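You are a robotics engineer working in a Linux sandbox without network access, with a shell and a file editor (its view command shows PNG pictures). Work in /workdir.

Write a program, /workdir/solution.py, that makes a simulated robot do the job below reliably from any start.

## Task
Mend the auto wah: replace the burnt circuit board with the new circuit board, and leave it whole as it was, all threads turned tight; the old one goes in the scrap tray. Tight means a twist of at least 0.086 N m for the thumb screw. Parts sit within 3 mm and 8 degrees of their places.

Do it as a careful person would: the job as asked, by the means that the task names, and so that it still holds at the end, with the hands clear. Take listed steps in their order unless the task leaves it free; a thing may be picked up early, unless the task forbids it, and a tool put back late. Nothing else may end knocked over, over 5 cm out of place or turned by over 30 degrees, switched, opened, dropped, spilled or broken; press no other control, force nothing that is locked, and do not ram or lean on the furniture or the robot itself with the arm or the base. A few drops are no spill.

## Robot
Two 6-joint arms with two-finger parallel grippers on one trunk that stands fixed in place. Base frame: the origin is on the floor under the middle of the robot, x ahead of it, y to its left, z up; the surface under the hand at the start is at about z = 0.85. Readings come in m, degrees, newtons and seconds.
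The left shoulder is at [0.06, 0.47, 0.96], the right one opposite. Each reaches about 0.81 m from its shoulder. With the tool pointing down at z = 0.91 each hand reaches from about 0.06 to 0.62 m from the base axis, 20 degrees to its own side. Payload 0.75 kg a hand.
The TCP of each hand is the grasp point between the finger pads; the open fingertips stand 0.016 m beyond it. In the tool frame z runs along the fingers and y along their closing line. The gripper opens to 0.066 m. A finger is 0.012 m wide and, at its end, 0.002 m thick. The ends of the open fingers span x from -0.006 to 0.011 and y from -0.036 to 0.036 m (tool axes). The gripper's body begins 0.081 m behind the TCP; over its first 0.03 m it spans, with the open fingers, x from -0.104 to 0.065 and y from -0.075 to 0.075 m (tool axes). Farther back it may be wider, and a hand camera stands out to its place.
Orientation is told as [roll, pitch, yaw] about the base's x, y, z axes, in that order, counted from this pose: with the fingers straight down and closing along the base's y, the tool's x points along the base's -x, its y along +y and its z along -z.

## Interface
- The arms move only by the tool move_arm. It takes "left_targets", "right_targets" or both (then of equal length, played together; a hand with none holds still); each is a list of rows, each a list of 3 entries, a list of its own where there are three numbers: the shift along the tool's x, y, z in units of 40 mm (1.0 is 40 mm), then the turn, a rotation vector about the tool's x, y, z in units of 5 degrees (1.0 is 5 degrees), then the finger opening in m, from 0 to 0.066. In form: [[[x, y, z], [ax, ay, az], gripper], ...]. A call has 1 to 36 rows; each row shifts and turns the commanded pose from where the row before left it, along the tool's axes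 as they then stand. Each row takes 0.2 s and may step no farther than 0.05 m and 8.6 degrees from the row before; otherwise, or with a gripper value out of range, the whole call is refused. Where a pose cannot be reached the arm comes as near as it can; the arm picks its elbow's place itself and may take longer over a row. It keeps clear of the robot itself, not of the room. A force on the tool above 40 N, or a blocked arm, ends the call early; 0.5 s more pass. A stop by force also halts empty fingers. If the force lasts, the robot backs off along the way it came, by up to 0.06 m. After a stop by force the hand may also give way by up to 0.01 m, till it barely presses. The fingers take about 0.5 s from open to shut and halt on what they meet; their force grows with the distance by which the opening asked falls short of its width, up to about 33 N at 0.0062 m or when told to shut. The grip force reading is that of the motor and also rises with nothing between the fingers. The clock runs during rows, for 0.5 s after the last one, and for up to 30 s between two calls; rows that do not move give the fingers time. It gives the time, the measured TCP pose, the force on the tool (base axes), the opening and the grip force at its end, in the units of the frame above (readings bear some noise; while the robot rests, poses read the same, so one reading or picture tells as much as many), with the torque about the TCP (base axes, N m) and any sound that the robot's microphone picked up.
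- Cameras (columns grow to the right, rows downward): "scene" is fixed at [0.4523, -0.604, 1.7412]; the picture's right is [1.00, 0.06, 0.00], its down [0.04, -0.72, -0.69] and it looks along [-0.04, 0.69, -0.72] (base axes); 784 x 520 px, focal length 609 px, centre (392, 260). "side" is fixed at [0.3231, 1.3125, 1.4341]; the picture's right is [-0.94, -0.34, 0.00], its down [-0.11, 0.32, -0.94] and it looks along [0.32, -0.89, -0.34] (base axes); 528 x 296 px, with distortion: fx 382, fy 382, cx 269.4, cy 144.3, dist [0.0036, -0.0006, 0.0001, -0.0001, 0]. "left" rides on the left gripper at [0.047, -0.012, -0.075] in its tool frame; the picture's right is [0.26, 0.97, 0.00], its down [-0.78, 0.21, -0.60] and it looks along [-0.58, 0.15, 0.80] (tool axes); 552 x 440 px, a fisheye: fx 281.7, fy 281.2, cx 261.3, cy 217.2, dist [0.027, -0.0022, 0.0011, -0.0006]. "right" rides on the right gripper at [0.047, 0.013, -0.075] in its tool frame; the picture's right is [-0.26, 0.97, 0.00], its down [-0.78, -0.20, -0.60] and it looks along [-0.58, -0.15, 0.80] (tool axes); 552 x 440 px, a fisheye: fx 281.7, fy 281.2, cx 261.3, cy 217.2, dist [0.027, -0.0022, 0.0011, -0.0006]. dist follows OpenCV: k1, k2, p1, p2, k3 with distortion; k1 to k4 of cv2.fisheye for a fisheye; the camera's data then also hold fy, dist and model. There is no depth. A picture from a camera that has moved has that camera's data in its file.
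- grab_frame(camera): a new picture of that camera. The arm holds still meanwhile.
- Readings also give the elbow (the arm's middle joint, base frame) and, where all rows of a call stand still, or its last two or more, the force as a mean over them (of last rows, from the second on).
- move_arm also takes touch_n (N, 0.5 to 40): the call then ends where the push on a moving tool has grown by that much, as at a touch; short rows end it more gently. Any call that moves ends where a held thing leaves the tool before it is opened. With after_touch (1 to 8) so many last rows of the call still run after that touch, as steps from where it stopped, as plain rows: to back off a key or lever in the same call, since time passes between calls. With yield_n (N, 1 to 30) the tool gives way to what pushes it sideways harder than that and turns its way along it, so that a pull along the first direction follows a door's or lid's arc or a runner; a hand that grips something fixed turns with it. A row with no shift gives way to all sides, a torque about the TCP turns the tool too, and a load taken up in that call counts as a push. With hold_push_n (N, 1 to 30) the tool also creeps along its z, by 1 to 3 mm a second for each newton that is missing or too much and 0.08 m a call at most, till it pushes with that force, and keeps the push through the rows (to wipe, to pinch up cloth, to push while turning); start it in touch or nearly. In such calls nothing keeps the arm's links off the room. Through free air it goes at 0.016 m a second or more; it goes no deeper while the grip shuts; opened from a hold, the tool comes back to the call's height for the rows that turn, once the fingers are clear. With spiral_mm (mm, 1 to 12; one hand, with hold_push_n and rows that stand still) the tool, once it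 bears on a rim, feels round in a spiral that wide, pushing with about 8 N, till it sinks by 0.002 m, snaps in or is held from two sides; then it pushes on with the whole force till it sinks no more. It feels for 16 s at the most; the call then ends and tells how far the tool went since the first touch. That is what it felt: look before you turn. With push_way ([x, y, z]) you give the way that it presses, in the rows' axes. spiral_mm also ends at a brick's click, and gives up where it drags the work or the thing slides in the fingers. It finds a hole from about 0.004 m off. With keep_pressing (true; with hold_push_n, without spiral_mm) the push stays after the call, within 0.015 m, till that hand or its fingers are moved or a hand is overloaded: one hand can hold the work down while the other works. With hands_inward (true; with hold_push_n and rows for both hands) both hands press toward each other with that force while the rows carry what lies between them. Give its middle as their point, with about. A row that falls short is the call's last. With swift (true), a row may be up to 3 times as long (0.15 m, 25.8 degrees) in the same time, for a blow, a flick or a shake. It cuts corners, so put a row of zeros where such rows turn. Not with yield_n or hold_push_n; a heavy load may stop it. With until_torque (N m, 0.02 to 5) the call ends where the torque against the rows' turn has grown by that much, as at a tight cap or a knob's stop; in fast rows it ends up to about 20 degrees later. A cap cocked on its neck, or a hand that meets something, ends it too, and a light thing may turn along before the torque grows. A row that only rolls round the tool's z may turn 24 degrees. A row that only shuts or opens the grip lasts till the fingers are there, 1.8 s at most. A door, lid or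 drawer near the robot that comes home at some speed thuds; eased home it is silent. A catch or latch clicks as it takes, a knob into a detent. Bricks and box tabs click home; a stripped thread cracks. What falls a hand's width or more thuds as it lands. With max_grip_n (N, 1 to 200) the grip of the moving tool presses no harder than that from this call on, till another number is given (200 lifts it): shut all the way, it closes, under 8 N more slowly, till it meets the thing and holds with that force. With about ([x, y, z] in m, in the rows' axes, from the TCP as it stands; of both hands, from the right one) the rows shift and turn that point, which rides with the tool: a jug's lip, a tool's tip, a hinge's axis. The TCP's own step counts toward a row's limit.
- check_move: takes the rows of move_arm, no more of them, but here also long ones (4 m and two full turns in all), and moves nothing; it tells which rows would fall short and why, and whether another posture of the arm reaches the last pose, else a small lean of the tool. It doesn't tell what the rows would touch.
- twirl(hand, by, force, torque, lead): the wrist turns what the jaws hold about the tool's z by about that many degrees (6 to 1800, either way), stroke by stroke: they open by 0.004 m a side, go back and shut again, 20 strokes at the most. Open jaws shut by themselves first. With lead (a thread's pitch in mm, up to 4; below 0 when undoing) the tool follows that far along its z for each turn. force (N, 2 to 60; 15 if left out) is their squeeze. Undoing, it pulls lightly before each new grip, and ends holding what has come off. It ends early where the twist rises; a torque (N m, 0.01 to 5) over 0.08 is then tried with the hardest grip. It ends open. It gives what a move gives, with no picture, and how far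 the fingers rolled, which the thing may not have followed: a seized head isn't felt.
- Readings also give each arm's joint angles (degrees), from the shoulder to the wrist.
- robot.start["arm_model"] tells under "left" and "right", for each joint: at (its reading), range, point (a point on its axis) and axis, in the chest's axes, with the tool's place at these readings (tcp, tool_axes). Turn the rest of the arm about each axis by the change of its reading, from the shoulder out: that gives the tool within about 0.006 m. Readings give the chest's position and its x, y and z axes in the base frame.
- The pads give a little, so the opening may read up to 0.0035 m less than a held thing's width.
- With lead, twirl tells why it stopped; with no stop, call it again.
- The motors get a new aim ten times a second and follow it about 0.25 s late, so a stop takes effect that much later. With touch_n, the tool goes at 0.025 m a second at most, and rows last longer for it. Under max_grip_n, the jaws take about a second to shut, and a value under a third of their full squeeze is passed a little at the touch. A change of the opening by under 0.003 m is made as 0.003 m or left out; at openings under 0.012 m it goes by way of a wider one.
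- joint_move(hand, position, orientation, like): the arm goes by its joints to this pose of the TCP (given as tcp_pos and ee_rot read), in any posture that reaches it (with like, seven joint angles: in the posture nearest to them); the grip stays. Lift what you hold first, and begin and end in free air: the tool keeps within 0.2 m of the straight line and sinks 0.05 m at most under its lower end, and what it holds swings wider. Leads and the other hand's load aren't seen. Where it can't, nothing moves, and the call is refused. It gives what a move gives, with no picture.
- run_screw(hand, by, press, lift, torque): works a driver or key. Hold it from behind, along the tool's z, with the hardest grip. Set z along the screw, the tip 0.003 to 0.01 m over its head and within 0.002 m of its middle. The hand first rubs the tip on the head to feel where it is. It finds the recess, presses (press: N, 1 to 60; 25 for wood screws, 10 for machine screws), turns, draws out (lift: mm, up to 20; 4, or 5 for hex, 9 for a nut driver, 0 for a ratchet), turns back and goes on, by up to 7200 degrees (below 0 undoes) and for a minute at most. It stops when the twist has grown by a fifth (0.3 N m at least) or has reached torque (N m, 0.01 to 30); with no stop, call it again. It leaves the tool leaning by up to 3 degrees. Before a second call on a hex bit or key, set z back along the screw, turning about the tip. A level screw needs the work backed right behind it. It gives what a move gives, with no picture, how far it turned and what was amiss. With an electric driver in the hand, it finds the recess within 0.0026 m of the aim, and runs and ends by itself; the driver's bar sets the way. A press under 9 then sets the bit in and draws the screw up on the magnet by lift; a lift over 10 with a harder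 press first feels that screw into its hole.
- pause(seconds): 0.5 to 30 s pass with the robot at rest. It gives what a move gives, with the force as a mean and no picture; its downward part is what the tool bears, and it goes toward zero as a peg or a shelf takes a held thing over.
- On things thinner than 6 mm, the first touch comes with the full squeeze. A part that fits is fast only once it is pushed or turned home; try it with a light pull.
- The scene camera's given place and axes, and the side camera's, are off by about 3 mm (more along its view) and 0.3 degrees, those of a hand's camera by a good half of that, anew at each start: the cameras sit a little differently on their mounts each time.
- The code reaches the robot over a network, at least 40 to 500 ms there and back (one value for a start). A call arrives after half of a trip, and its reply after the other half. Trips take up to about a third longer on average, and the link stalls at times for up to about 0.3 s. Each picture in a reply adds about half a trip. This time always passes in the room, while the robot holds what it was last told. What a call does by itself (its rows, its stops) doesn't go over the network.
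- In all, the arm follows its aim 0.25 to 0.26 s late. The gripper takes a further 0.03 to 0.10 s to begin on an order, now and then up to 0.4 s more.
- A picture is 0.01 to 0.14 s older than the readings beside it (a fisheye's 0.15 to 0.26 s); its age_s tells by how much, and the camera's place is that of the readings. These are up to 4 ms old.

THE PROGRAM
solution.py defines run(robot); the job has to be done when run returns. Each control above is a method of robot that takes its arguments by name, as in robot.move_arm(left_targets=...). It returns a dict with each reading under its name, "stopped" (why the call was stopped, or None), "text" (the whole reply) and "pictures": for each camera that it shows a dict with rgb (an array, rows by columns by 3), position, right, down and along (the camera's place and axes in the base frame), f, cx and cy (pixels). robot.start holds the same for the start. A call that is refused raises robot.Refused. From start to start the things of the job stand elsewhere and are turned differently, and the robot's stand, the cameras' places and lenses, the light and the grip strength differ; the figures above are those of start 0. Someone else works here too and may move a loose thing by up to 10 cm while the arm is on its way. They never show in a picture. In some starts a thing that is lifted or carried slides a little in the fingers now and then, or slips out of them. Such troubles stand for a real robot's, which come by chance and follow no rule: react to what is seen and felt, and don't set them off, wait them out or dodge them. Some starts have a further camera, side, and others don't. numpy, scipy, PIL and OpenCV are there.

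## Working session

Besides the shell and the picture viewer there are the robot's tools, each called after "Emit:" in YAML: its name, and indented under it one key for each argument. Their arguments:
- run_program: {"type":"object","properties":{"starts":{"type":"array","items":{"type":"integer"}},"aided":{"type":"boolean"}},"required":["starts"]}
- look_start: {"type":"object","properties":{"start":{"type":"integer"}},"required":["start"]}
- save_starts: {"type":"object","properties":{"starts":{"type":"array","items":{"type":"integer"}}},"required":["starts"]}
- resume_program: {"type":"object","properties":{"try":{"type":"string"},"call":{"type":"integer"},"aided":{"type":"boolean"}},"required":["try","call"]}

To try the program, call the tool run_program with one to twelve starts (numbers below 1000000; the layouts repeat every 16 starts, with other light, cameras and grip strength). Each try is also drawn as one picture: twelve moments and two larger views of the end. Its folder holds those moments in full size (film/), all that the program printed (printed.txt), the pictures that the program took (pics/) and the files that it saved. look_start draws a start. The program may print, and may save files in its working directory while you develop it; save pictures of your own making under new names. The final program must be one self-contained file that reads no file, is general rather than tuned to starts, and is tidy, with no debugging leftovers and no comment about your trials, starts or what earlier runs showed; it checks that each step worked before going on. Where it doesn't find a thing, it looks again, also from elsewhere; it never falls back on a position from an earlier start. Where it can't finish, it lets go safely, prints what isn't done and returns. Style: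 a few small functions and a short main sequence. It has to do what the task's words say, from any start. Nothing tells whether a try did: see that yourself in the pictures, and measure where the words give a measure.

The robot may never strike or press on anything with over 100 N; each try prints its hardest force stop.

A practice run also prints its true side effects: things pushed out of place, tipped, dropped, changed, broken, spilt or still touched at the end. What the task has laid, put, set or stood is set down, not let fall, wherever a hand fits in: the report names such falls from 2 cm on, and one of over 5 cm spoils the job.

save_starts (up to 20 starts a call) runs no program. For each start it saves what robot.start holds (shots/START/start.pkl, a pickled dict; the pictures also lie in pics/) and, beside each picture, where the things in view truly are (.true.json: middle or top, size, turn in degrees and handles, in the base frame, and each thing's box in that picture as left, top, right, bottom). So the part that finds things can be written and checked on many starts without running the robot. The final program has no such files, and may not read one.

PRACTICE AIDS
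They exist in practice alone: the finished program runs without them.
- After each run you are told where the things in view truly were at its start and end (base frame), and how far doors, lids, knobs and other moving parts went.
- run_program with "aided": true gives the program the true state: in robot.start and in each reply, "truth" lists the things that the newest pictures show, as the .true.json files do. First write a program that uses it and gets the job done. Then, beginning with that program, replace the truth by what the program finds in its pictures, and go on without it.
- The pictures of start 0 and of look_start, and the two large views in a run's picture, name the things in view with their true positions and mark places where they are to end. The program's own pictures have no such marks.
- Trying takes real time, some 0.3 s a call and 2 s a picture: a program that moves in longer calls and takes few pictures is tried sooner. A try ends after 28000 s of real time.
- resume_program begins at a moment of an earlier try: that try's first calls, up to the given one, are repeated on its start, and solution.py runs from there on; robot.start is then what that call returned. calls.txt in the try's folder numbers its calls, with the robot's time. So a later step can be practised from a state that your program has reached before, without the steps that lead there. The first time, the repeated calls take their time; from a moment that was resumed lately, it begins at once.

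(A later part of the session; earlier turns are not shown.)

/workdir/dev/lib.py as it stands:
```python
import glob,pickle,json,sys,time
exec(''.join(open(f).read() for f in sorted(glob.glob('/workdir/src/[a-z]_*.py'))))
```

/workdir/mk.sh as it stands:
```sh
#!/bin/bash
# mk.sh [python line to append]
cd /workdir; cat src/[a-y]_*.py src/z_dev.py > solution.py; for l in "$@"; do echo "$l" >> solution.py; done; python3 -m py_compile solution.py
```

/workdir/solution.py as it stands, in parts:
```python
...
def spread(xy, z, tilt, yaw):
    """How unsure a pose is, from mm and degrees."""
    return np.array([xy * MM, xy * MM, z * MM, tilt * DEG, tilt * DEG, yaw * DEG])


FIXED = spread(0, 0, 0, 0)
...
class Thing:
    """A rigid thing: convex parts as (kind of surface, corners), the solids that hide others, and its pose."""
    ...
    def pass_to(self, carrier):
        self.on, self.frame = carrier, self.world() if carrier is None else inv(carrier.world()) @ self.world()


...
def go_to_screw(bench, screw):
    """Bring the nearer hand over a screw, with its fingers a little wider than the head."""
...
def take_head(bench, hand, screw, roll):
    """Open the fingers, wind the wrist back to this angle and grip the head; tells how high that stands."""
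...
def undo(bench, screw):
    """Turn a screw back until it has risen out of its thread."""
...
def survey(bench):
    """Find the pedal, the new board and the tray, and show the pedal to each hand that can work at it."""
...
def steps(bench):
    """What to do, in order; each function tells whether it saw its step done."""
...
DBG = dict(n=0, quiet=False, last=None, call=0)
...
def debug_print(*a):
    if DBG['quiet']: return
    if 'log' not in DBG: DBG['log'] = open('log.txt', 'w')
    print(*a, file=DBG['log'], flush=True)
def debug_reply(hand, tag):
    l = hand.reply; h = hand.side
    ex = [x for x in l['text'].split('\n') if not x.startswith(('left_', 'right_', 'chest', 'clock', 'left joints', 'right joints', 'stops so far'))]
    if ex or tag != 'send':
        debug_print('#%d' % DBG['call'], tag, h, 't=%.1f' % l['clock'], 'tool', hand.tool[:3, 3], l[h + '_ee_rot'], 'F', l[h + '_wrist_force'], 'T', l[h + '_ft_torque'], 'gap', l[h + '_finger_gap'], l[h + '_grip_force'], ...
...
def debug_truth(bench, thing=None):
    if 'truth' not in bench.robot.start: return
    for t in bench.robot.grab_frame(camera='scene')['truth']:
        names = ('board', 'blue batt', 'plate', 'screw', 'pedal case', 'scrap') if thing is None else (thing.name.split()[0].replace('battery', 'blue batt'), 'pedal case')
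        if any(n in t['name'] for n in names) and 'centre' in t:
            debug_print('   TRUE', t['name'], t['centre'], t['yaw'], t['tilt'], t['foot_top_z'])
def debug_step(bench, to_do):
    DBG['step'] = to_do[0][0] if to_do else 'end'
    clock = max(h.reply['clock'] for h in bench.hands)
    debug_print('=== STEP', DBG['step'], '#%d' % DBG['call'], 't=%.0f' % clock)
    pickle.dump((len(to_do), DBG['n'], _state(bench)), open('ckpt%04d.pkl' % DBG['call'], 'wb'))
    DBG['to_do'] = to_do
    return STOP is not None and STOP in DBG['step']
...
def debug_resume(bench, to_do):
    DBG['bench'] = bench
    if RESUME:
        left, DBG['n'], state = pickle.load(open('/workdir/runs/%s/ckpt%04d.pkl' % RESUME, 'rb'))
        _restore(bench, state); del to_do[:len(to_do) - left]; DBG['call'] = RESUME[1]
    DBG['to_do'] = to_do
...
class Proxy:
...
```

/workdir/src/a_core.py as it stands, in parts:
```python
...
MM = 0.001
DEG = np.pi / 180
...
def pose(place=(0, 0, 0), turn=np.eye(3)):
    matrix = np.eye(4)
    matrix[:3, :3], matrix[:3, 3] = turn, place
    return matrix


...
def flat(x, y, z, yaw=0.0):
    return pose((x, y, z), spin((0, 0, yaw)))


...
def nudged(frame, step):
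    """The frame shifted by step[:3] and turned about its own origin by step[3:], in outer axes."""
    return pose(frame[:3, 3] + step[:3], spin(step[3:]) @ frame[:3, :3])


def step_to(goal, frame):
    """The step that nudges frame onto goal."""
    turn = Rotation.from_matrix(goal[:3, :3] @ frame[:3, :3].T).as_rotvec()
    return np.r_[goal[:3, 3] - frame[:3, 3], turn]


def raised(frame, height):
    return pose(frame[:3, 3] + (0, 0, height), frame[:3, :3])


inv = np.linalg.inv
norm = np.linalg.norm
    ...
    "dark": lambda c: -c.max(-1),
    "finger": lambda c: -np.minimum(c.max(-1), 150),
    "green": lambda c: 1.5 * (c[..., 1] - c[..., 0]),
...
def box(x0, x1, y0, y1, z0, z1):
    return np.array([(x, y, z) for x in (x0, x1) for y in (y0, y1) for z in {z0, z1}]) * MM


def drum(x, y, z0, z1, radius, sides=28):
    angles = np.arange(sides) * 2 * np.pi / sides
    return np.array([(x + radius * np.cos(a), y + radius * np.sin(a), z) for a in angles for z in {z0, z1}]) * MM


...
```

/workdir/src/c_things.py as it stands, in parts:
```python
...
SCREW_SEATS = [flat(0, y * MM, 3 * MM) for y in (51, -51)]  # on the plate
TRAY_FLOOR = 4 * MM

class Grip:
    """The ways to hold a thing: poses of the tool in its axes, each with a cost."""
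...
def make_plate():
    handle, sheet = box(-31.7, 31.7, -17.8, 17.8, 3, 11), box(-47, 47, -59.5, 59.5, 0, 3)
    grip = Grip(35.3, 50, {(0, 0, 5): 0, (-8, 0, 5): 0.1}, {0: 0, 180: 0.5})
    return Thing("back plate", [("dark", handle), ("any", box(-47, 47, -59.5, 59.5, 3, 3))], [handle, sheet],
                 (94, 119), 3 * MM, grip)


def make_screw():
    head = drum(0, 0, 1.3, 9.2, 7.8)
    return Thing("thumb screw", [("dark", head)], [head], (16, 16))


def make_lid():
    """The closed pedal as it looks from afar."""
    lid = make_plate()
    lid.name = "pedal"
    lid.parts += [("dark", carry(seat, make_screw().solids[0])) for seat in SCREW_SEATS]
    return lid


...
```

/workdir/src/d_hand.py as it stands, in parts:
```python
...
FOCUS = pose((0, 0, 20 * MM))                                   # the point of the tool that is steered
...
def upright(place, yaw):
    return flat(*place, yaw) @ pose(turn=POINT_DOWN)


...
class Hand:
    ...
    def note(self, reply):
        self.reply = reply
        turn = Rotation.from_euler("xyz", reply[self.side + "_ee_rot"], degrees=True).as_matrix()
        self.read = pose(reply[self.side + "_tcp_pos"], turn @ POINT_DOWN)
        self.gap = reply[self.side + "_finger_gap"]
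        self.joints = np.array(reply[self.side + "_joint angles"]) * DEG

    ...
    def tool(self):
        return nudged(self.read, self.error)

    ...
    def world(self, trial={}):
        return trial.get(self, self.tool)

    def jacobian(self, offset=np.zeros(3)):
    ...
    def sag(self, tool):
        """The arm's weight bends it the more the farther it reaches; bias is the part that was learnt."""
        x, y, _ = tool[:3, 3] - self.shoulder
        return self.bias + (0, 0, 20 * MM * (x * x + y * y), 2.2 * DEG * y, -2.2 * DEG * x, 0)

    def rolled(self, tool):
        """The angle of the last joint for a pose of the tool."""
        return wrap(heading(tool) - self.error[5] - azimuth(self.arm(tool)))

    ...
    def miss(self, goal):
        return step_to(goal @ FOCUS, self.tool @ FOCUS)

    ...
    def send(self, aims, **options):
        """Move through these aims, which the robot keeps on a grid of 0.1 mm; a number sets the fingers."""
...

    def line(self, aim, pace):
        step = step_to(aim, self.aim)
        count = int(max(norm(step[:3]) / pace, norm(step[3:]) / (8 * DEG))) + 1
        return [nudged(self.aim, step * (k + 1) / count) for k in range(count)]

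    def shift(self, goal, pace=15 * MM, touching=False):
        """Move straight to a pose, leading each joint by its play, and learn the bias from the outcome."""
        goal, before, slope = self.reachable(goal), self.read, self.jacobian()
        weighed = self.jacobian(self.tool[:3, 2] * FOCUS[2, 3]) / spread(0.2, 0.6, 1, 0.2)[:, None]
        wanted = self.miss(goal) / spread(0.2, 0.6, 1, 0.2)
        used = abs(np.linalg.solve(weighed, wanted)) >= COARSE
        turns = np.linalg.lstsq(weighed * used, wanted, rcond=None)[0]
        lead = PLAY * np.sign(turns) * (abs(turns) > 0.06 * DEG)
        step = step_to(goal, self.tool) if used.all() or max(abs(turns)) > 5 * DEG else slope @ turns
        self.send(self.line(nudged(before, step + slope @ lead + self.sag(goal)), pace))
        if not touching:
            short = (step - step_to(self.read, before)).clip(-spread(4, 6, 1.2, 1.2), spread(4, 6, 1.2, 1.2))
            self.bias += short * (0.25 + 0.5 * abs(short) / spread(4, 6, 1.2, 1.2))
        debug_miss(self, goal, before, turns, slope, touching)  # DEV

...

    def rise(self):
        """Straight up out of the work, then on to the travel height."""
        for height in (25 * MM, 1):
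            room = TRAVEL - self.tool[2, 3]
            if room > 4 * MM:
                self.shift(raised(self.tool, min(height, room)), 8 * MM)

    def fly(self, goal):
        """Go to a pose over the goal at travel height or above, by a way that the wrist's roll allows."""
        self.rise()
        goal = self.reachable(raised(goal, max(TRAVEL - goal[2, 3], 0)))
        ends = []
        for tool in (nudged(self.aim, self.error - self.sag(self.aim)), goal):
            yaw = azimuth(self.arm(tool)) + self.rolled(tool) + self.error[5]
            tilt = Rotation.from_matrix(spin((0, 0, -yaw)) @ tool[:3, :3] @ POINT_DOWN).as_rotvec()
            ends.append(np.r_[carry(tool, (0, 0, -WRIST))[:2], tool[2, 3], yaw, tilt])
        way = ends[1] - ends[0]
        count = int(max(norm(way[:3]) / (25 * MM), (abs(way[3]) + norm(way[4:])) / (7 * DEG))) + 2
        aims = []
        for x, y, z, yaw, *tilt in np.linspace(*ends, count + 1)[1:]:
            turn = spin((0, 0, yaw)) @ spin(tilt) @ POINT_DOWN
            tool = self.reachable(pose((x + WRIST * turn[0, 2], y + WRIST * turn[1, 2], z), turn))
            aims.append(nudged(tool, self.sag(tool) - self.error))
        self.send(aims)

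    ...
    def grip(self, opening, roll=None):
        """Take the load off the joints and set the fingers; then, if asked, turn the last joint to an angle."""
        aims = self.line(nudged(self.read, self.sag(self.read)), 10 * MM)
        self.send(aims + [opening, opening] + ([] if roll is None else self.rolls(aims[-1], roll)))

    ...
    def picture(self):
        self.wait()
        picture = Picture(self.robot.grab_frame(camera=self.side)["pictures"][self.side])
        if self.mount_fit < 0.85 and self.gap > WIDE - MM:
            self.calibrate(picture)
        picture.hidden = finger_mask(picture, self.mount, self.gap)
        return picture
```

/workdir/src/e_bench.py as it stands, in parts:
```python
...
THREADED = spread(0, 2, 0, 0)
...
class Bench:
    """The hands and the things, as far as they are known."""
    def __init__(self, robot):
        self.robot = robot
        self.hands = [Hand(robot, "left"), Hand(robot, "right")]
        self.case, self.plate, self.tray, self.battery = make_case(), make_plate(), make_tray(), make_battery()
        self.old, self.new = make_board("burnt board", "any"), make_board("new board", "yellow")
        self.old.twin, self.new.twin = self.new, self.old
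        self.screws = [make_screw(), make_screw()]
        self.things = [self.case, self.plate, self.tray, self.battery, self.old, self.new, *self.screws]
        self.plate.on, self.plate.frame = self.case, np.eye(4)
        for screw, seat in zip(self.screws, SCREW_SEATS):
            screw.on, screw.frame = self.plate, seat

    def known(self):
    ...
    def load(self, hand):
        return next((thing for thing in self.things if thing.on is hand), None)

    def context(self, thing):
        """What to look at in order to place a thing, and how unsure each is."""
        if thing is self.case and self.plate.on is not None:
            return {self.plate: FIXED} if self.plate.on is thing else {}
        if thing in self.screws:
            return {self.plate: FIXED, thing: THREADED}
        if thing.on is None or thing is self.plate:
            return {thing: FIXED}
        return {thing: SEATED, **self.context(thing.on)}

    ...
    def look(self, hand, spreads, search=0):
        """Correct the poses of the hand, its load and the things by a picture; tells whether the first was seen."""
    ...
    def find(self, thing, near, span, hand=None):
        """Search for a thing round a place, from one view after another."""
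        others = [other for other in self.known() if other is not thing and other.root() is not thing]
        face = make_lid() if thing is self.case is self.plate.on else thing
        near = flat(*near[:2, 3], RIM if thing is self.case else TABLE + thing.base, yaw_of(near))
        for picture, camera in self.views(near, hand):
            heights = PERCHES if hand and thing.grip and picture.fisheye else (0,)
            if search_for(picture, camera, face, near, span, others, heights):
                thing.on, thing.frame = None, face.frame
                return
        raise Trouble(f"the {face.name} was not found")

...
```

```bash
cd /workdir && python3 - <<'EOF'
import re
def sub(f,a,b,n=1):
    s=open(f).read(); assert s.count(a)>=1,(f,a); open(f,'w').write(s.replace(a,b) if n==0 else s.replace(a,b,n))
sub('src/a_core.py','''    "finger": lambda''','''    "hole": lambda c: -c.mean(-1),
    "finger": lambda''')
sub('src/a_core.py','''def raised(frame, height):''','''def line(start, end, pace):
    """Poses on the straight way from start to end, a row apart."""
    step = step_to(end, start)
    count = int(max(norm(step[:3]) / pace, norm(step[3:]) / (8 * DEG))) + 1
    return [nudged(start, step * (k + 1) / count) for k in range(count)]


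def raised(frame, height):''')
f='src/c_things.py'
sub(f,'''TRAY_FLOOR''','''RACK_PLACE = flat(-75 * MM, 0, -41.5 * MM)                  # from the case
RACK_SEATS = [flat(0, y * MM, 0) for y in (22, -22)]
TRAY_FLOOR''')
sub(f,'''    return Thing("back plate", [("dark", handle), ("any", box(-47, 47, -59.5, 59.5, 3, 3))], [handle, sheet],
                 (94, 119), 3 * MM, grip)
''','''    parts = [("dark", handle), ("any", box(-47, 47, -59.5, 59.5, 3, 3))]
    parts += [("hole", drum(0, y, 3, 3, 2.65, sides=12)) for y in (51, -51)]
    return Thing("back plate", parts, [handle, sheet], (94, 119), 3 * MM, grip)
''')
sub(f,'''    return Thing("thumb screw", [("dark", head)], [head], (16, 16))
''','''    grip = Grip(14.5, 26, {(0, 0, 3): 0}, {0: 0})
    return Thing("thumb screw", [("dark", head)], [head], (16, 16), 0, grip)


def make_rack():
    return Thing("screw rack", [("hole", drum(0, y, 0, 0, 2.4, sides=14)) for y in (22, -22)], [], ())
''')
sub(f,'''    lid.parts += [("dark"''','''    lid.parts[2:] = [("dark"''')
f='src/d_hand.py'
sub(f,'''    def line(self, aim, pace):
        step = step_to(aim, self.aim)
        count = int(max(norm(step[:3]) / pace, norm(step[3:]) / (8 * DEG))) + 1
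        return [nudged(self.aim, step * (k + 1) / count) for k in range(count)]

''','')
sub(f,'self.line(nudged(before','line(self.aim, nudged(before')
sub(f,'self.line(nudged(self.read','line(self.aim, nudged(self.read')
sub(f,'''        aims = []
        for x, y''','''        aims = [self.aim]
        for x, y''')
sub(f,'''            aims.append(nudged(tool, self.sag(tool) - self.error))
        self.send(aims)''','''            aims += line(aims[-1], nudged(tool, self.sag(tool) - self.error), 45 * MM)
        self.send(aims[1:])''')
sub(f,'''    def rise(self):''','''    def dip(self, goal, depth):
        """Aim with the wrist alone, then go down through the goal with the shoulder alone: this strays least."""
        for left in reversed(range(9)):
            slope = self.jacobian(self.tool[:3, 2] * FOCUS[2, 3])[:3, [1, 3, 4]]
            shoulder, *wrist = np.linalg.solve(slope, self.miss(goal)[:3])
            debug_print("   aim", (slope[:, 1:] @ wrist / MM).round(1), round(self.miss(goal)[2] / MM, 1))  # DEV
            if not left or norm(slope[:, 1:] @ wrist) < 0.35 * MM:
                break
            self.send([nudged(self.aim, self.jacobian()[:, 3:5] @ wrist)])
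        self.send(line(self.aim, nudged(self.aim, self.jacobian()[:, 1] * (shoulder - depth / slope[2, 0])), 2 * MM))

    def rise(self):''')
f='src/e_bench.py'
sub(f,'''self.new, *self.screws]
''','''self.new, *self.screws]
        self.rack = make_rack()
        self.things.append(self.rack)
        self.rack.on, self.rack.frame = self.case, RACK_PLACE
''')
sub(f,'''        if thing in self.screws:
            return {self.plate: FIXED, thing: THREADED}
''','''        if thing is self.rack:
            return {thing: spread(1.5, 0, 0, 1), **self.context(self.case)}
        if thing in self.screws and thing.on is self.plate:
            return {self.plate: FIXED, thing: THREADED}
''')
sub(f,'and picture.fisheye else','and picture.fisheye is not None else')
EOF
cat > dev/exp_screw.py <<'EOF'

def run(robot):
    robot = Proxy(robot)
    bench = Bench(robot)
    to_do = steps(bench)
    debug_resume(bench, to_do)
    survey(bench)
    screw = bench.screws[0]
    undo(bench, screw)
    debug_step(bench, to_do)
    hand = go_to_screw(bench, screw)
    take_head(bench, hand, screw, hand.rolled(upright(hand.tool[:3, 3], 0)))
    screw.frame = raised(SCREW_SEATS[0], 4 * MM)
    screw.pass_to(hand)
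    screw.frame = flat(*screw.frame[:3, 3]) @ pose(turn=screw.frame[:3, :3])
    hand.shift(raised(hand.tool, 14 * MM), 3 * MM)
    hand.rise()
    for on, frame, entry in ((bench.rack, RACK_SEATS[0], 12 * MM), (bench.plate, raised(SCREW_SEATS[0], 4 * MM), 8 * MM)):
        def goal(height=0, off=(0, 0)):
            return pose((off[0] * MM, off[1] * MM, 0)) @ raised(on.world() @ frame, height) @ inv(screw.frame)
        hand.fly(goal()); bench.look(hand, bench.context(on), search=20)
        hand.shift(goal(entry + 22 * MM)); bench.look(hand, bench.context(on))
        debug_truth(bench, screw)
        for off in [(0, 0), (0, 0), (.8, 0), (-.8, 0), (0, .8), (0, -.8), (1.5, 0), (-1.5, 0), (0, 1.5), (0, -1.5), 'spiral']:
            hand.shift(goal(entry + 11 * MM), 4 * MM)
            bench.look(hand, bench.context(on))
            if off == 'spiral':
                hand.shift(goal(entry + 4 * MM, (1.5, 1.5)), 3 * MM)
                t0 = hand.reply['clock']
                hand.note(robot.move_arm(**{hand.side + '_targets': [[[0, 0, 0], [0, 0, 0], 0]] * 4}, hold_push_n=2, spiral_mm=4))
                hand.aim = pose(hand.read[:3, 3].round(4), hand.read[:3, :3])
                debug_reply(hand, 'spiral %.1f s' % (hand.reply['clock'] - t0))
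            else:
                hand.shift(goal(entry + 4 * MM, off), 3 * MM)
                hand.dip(goal(entry, off), 5 * MM)
            debug_print('### PECK', on.name, off, (-hand.miss(goal(entry)) / U).round(1), hand.reply[hand.side + '_wrist_force'])
            if off in ((0, 0), 'spiral'):
                bench.look(hand, bench.context(on)); debug_truth(bench, screw)
            hand.shift(raised(hand.tool, hand.miss(goal(entry + 11 * MM))[2]), 3 * MM)
        hand.rise()
EOF
./mk.sh && cat dev/exp_screw.py >> solution.py && python3 -m py_compile solution.py && python3 - <<'EOF'
exec(open('/workdir/dev/lib.py').read())
class R: start=pickle.load(open('/workdir/runs/019_start9/start.pkl','rb'))
DBG['quiet']=True
b=Bench(R()); print(len(b.things))
EOF
```

```text
9
```

Emit:
run_program:
  starts: [9,3,13,5]
  aided: true

```text
start 9: the program ran to its end; ended at 583 s after 372 calls; force stops 0; side effects: wah screw0 is still touched; picture: runs/022_start9/film.png
truly, at the start (base frame, m): new circuit board middle [0.284, -0.008, 0.859], turned -92.0 degrees; back plate middle [0.36, 0.17, 0.912], turned -90.0 degrees; thumb screw middle [0.36, 0.221, 0.91], turned -90.0 degrees; thumb screw middle [0.36, 0.119, 0.91], turned -90.0 degrees; wah scrap top [0.422, -0.024, 0.854], turned -95.0 degrees; wah pedal case middle [0.36, 0.17, 0.883], turned -90.0 degrees; scrap tray middle [0.422, -0.024, 0.864], turned -95.0 degrees; test button middle [0.614, 0.262, 0.887], slid to -0.0 (shut 0.0, open 0.004); nine-volt battery middle [0.585, 0.035, 0.874], turned -117.0 degrees; nine-volt battery middle [0.6, 0.13, 0.874], turned -98.0 degrees; battery tester middle [0.63, 0.24, 0.865], turned -90.0 degrees; tip tinner tin lid middle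 [0.59, 0.43, 0.865], turned -90.0 degrees; tip tinner tin middle [0.59, 0.43, 0.857], turned -90.0 degrees; guitar pick middle [0.546, 0.477, 0.851], turned 21.0 degrees; nine-volt battery middle [0.645, 0.095, 0.874], turned -56.0 degrees; spare pickup middle [0.619, -0.068, 0.859], turned -70.0 degrees
truly, at the end (base frame, m): new circuit board middle [0.284, -0.008, 0.859], turned -92.0 degrees; back plate middle [0.36, 0.17, 0.912], turned -90.0 degrees; thumb screw middle [0.367, 0.234, 0.951], turned 32.0 degrees; thumb screw middle [0.36, 0.119, 0.91], turned -90.0 degrees; wah scrap top [0.422, -0.024, 0.854], turned -95.0 degrees; wah pedal case middle [0.36, 0.17, 0.883], turned -90.0 degrees; test button middle [0.614, 0.262, 0.887], slid to -0.0 (shut 0.0, open 0.004); nine-volt battery middle [0.6, 0.13, 0.874], turned -98.0 degrees; battery tester middle [0.63, 0.24, 0.865], turned -90.0 degrees; scrap tray middle [0.422, -0.024, 0.864], turned -95.0 degrees; nine-volt battery middle [0.585, 0.035, 0.874], turned -117.0 degrees; tip tinner tin lid middle [0.59, 0.43, 0.865], turned -90.0 degrees; tip tinner tin middle [0.59, 0.43, 0.857], turned -90.0 degrees; nine-volt battery middle [0.645, 0.095, 0.874], turned -56.0 degrees; guitar pick middle [0.546, 0.477, 0.851], turned 21.0 degrees; desoldering wick middle [0.669, 0.399, 0.854], turned -75.0 degrees
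truly, parts that move: test button slides from 0 (shut) to 4 (open) mm: -0 at the start, -0 to -0 on the way, -0 at the end

start 3: the program ran to its end; ended at 442 s after 348 calls; force stops 0; side effects: wah screw0 is still touched; picture: runs/022_start3/film.png
truly, at the start (base frame, m): new circuit board middle [0.289, -0.105, 0.859], turned -79.0 degrees; back plate middle [0.36, 0.07, 0.912], turned -90.0 degrees; thumb screw middle [0.36, 0.121, 0.91], turned -90.0 degrees; thumb screw middle [0.36, 0.019, 0.91], turned -90.0 degrees; wah scrap top [0.434, -0.112, 0.854], turned -72.0 degrees; wah pedal case middle [0.36, 0.07, 0.883], turned -90.0 degrees; scrap tray middle [0.434, -0.112, 0.864], turned -72.0 degrees; nine-volt battery middle [0.585, -0.065, 0.874], turned -117.0 degrees; test button middle [0.614, 0.162, 0.887], slid to -0.0 (shut 0.0, open 0.004); nine-volt battery middle [0.6, 0.03, 0.874], turned -98.0 degrees; battery tester middle [0.63, 0.14, 0.865], turned -90.0 degrees; tip tinner tin lid middle [0.59, 0.33, 0.865], turned -90.0 degrees; nine-volt battery middle [0.645, -0.005, 0.874], turned -56.0 degrees
truly, at the end (base frame, m): new circuit board middle [0.289, -0.105, 0.859], turned -79.0 degrees; back plate middle [0.359, 0.071, 0.912], turned -90.0 degrees; thumb screw middle [0.358, 0.124, 0.948], turned 21.0 degrees; thumb screw middle [0.359, 0.02, 0.91], turned -90.0 degrees; wah scrap top [0.434, -0.112, 0.854], turned -72.0 degrees; wah pedal case middle [0.359, 0.071, 0.883], turned -90.0 degrees; test button middle [0.614, 0.162, 0.887], slid to -0.0 (shut 0.0, open 0.004); scrap tray middle [0.434, -0.112, 0.864], turned -72.0 degrees; nine-volt battery middle [0.6, 0.03, 0.874], turned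 -98.0 degrees; battery tester middle [0.63, 0.14, 0.865], turned -90.0 degrees; nine-volt battery middle [0.585, -0.065, 0.874], turned -117.0 degrees; tip tinner tin lid middle [0.59, 0.33, 0.865], turned -90.0 degrees; nine-volt battery middle [0.645, -0.005, 0.874], turned -56.0 degrees; tip tinner tin middle [0.59, 0.33, 0.857], turned -90.0 degrees; guitar pick middle [0.546, 0.377, 0.851], turned 21.0 degrees; desoldering wick middle [0.669, 0.299, 0.854], turned -75.0 degrees
truly, parts that move: test button slides from 0 (shut) to 4 (open) mm: -0 at the start, -0 to -0 on the way, -0 at the end

start 13: the program ran to its end; ended at 469 s after 360 calls; force stops 0; side effects: wah screw0 is still touched; picture: runs/022_start13/film.png
truly, at the start (base frame, m): new circuit board middle [0.334, -0.168, 0.859], turned 92.0 degrees; back plate middle [0.41, -0.03, 0.912], turned -90.0 degrees; thumb screw middle [0.41, 0.021, 0.91], turned -90.0 degrees; thumb screw middle [0.41, -0.081, 0.91], turned -90.0 degrees; wah scrap top [0.497, -0.212, 0.854], turned -78.0 degrees; wah pedal case middle [0.41, -0.03, 0.883], turned -90.0 degrees; scrap tray middle [0.497, -0.212, 0.864], turned -78.0 degrees; nine-volt battery middle [0.635, -0.165, 0.874], turned -117.0 degrees; nine-volt battery middle [0.65, -0.07, 0.874], turned -98.0 degrees; test button middle [0.664, 0.062, 0.887], slid to -0.0 (shut 0.0, open 0.004); nine-volt battery middle [0.695, -0.105, 0.874], turned -56.0 degrees; spare pickup middle [0.669, -0.268, 0.859], turned -70.0 degrees; guitar pick middle [0.596, 0.277, 0.851], turned 21.0 degrees
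truly, at the end (base frame, m): new circuit board middle [0.334, -0.168, 0.859], turned 92.0 degrees; back plate middle [0.41, -0.03, 0.912], turned -90.0 degrees; thumb screw middle [0.407, 0.03, 0.953], turned 23.0 degrees; thumb screw middle [0.41, -0.081, 0.91], turned -90.0 degrees; wah scrap top [0.497, -0.212, 0.854], turned -78.0 degrees; wah pedal case middle [0.41, -0.03, 0.883], turned -90.0 degrees; test button middle [0.664, 0.062, 0.887], slid to -0.0 (shut 0.0, open 0.004); scrap tray middle [0.497, -0.212, 0.864], turned -78.0 degrees; nine-volt battery middle [0.65, -0.07, 0.874], turned -98.0 degrees; battery tester middle [0.68, 0.04, 0.865], turned -90.0 degrees; nine-volt battery middle [0.635, -0.165, 0.874], turned -117.0 degrees; tip tinner tin lid middle [0.64, 0.23, 0.865], turned -90.0 degrees; tip tinner tin middle [0.64, 0.23, 0.857], turned -90.0 degrees; nine-volt battery middle [0.695, -0.105, 0.874], turned -56.0 degrees; guitar pick middle [0.596, 0.277, 0.851], turned 21.0 degrees; desoldering wick middle [0.719, 0.199, 0.854], turned -75.0 degrees
truly, parts that move: test button slides from 0 (shut) to 4 (open) mm: -0 at the start, -0 to -0 on the way, -0 at the end

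start 5: the program crashed; ended at 56 s after 39 calls; force stops 0; side effects: none; picture: runs/022_start5/film.png
truly, at the start (base frame, m): new circuit board middle [0.354, -0.148, 0.859], turned 75.0 degrees; back plate middle [0.41, 0.02, 0.912], turned -90.0 degrees; thumb screw middle [0.41, 0.071, 0.91], turned -90.0 degrees; thumb screw middle [0.41, -0.031, 0.91], turned -90.0 degrees; wah scrap top [0.506, -0.189, 0.854], turned -81.0 degrees; wah pedal case middle [0.41, 0.02, 0.883], turned -90.0 degrees; scrap tray middle [0.506, -0.189, 0.864], turned -81.0 degrees; nine-volt battery middle [0.635, -0.115, 0.874], turned -117.0 degrees; test button middle [0.664, 0.112, 0.887], slid to -0.0 (shut 0.0, open 0.004); nine-volt battery middle [0.65, -0.02, 0.874], turned -98.0 degrees
truly, at the end (base frame, m): new circuit board middle [0.354, -0.148, 0.859], turned 75.0 degrees; back plate middle [0.41, 0.019, 0.912], turned -90.0 degrees; thumb screw middle [0.41, 0.07, 0.91], turned -90.0 degrees; thumb screw middle [0.41, -0.032, 0.91], turned -90.0 degrees; wah scrap top [0.506, -0.189, 0.854], turned -81.0 degrees; wah pedal case middle [0.41, 0.019, 0.883], turned -90.0 degrees; test button middle [0.664, 0.112, 0.887], slid to -0.0 (shut 0.0, open 0.004); nine-volt battery middle [0.65, -0.02, 0.874], turned -98.0 degrees; battery tester middle [0.68, 0.09, 0.865], turned -90.0 degrees; tip tinner tin lid middle [0.64, 0.28, 0.865], turned -90.0 degrees; tip tinner tin middle [0.64, 0.28, 0.857], turned -90.0 degrees; guitar pick middle [0.596, 0.327, 0.851], turned 21.0 degrees; nine-volt battery middle [0.635, -0.115, 0.874], turned -117.0 degrees; scrap tray middle [0.506, -0.189, 0.864], turned -81.0 degrees; nine-volt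 battery middle [0.695, -0.055, 0.874], turned -56.0 degrees; desoldering wick middle [0.719, 0.249, 0.854], turned -75.0 degrees
truly, parts that move: test button slides from 0 (shut) to 4 (open) mm: -0 at the start, -0 to -0 on the way, -0 at the end
Traceback (most recent call last):
  File "solution.py", line 1258, in run
    undo(bench, screw)
    ~~~~^^^^^^^^^^^^^^
  File "solution.py", line 1049, in undo
    height = take_head(bench, hand, screw, -ROLL)
  File "solution.py", line 1038, in take_head
    approach(bench, hand, lambda: head_grip(screw, yaw), screw, 1.1 * MM)
    ~~~~~~~~^^^^^^^^^^^^^^^^^^^^^^^^^^^^^^^^^^^^^^^^^^^^^^^^^^^^^^^^^^^^^
  File "solution.py", line 896, in approach
    hand.settle(goal(), margin)
    ~~~~~~~~~~~^^^^^^^^^^^^^^^^
  File "solution.py", line 622, in settle
    self.shift(goal, 8 * MM)
    ~~~~~~~~~~^^^^^^^^^^^^^^
  File "solution.py", line 613, in shift
    self.send(line(self.aim, nudged(before, step + slope @ lead + self.sag(goal)), pace))
    ~~~~~~~~~^^^^^^^^^^^^^^^^^^^^^^^^^^^^^^^^^^^^^^^^^^^^^^^^^^^^^^^^^^^^^^^^^^^^^^^^^^^^
  File "solution.py", line 601, in send
    raise Trouble(f"the {self.side} hand was stopped: {self.reply['stopped']}")
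<run_path>.Trouble: the left hand was stopped: stopped in row 1 (left hand): the arm was blocked (hand on something outside); the commanded pose is now the measured one
```

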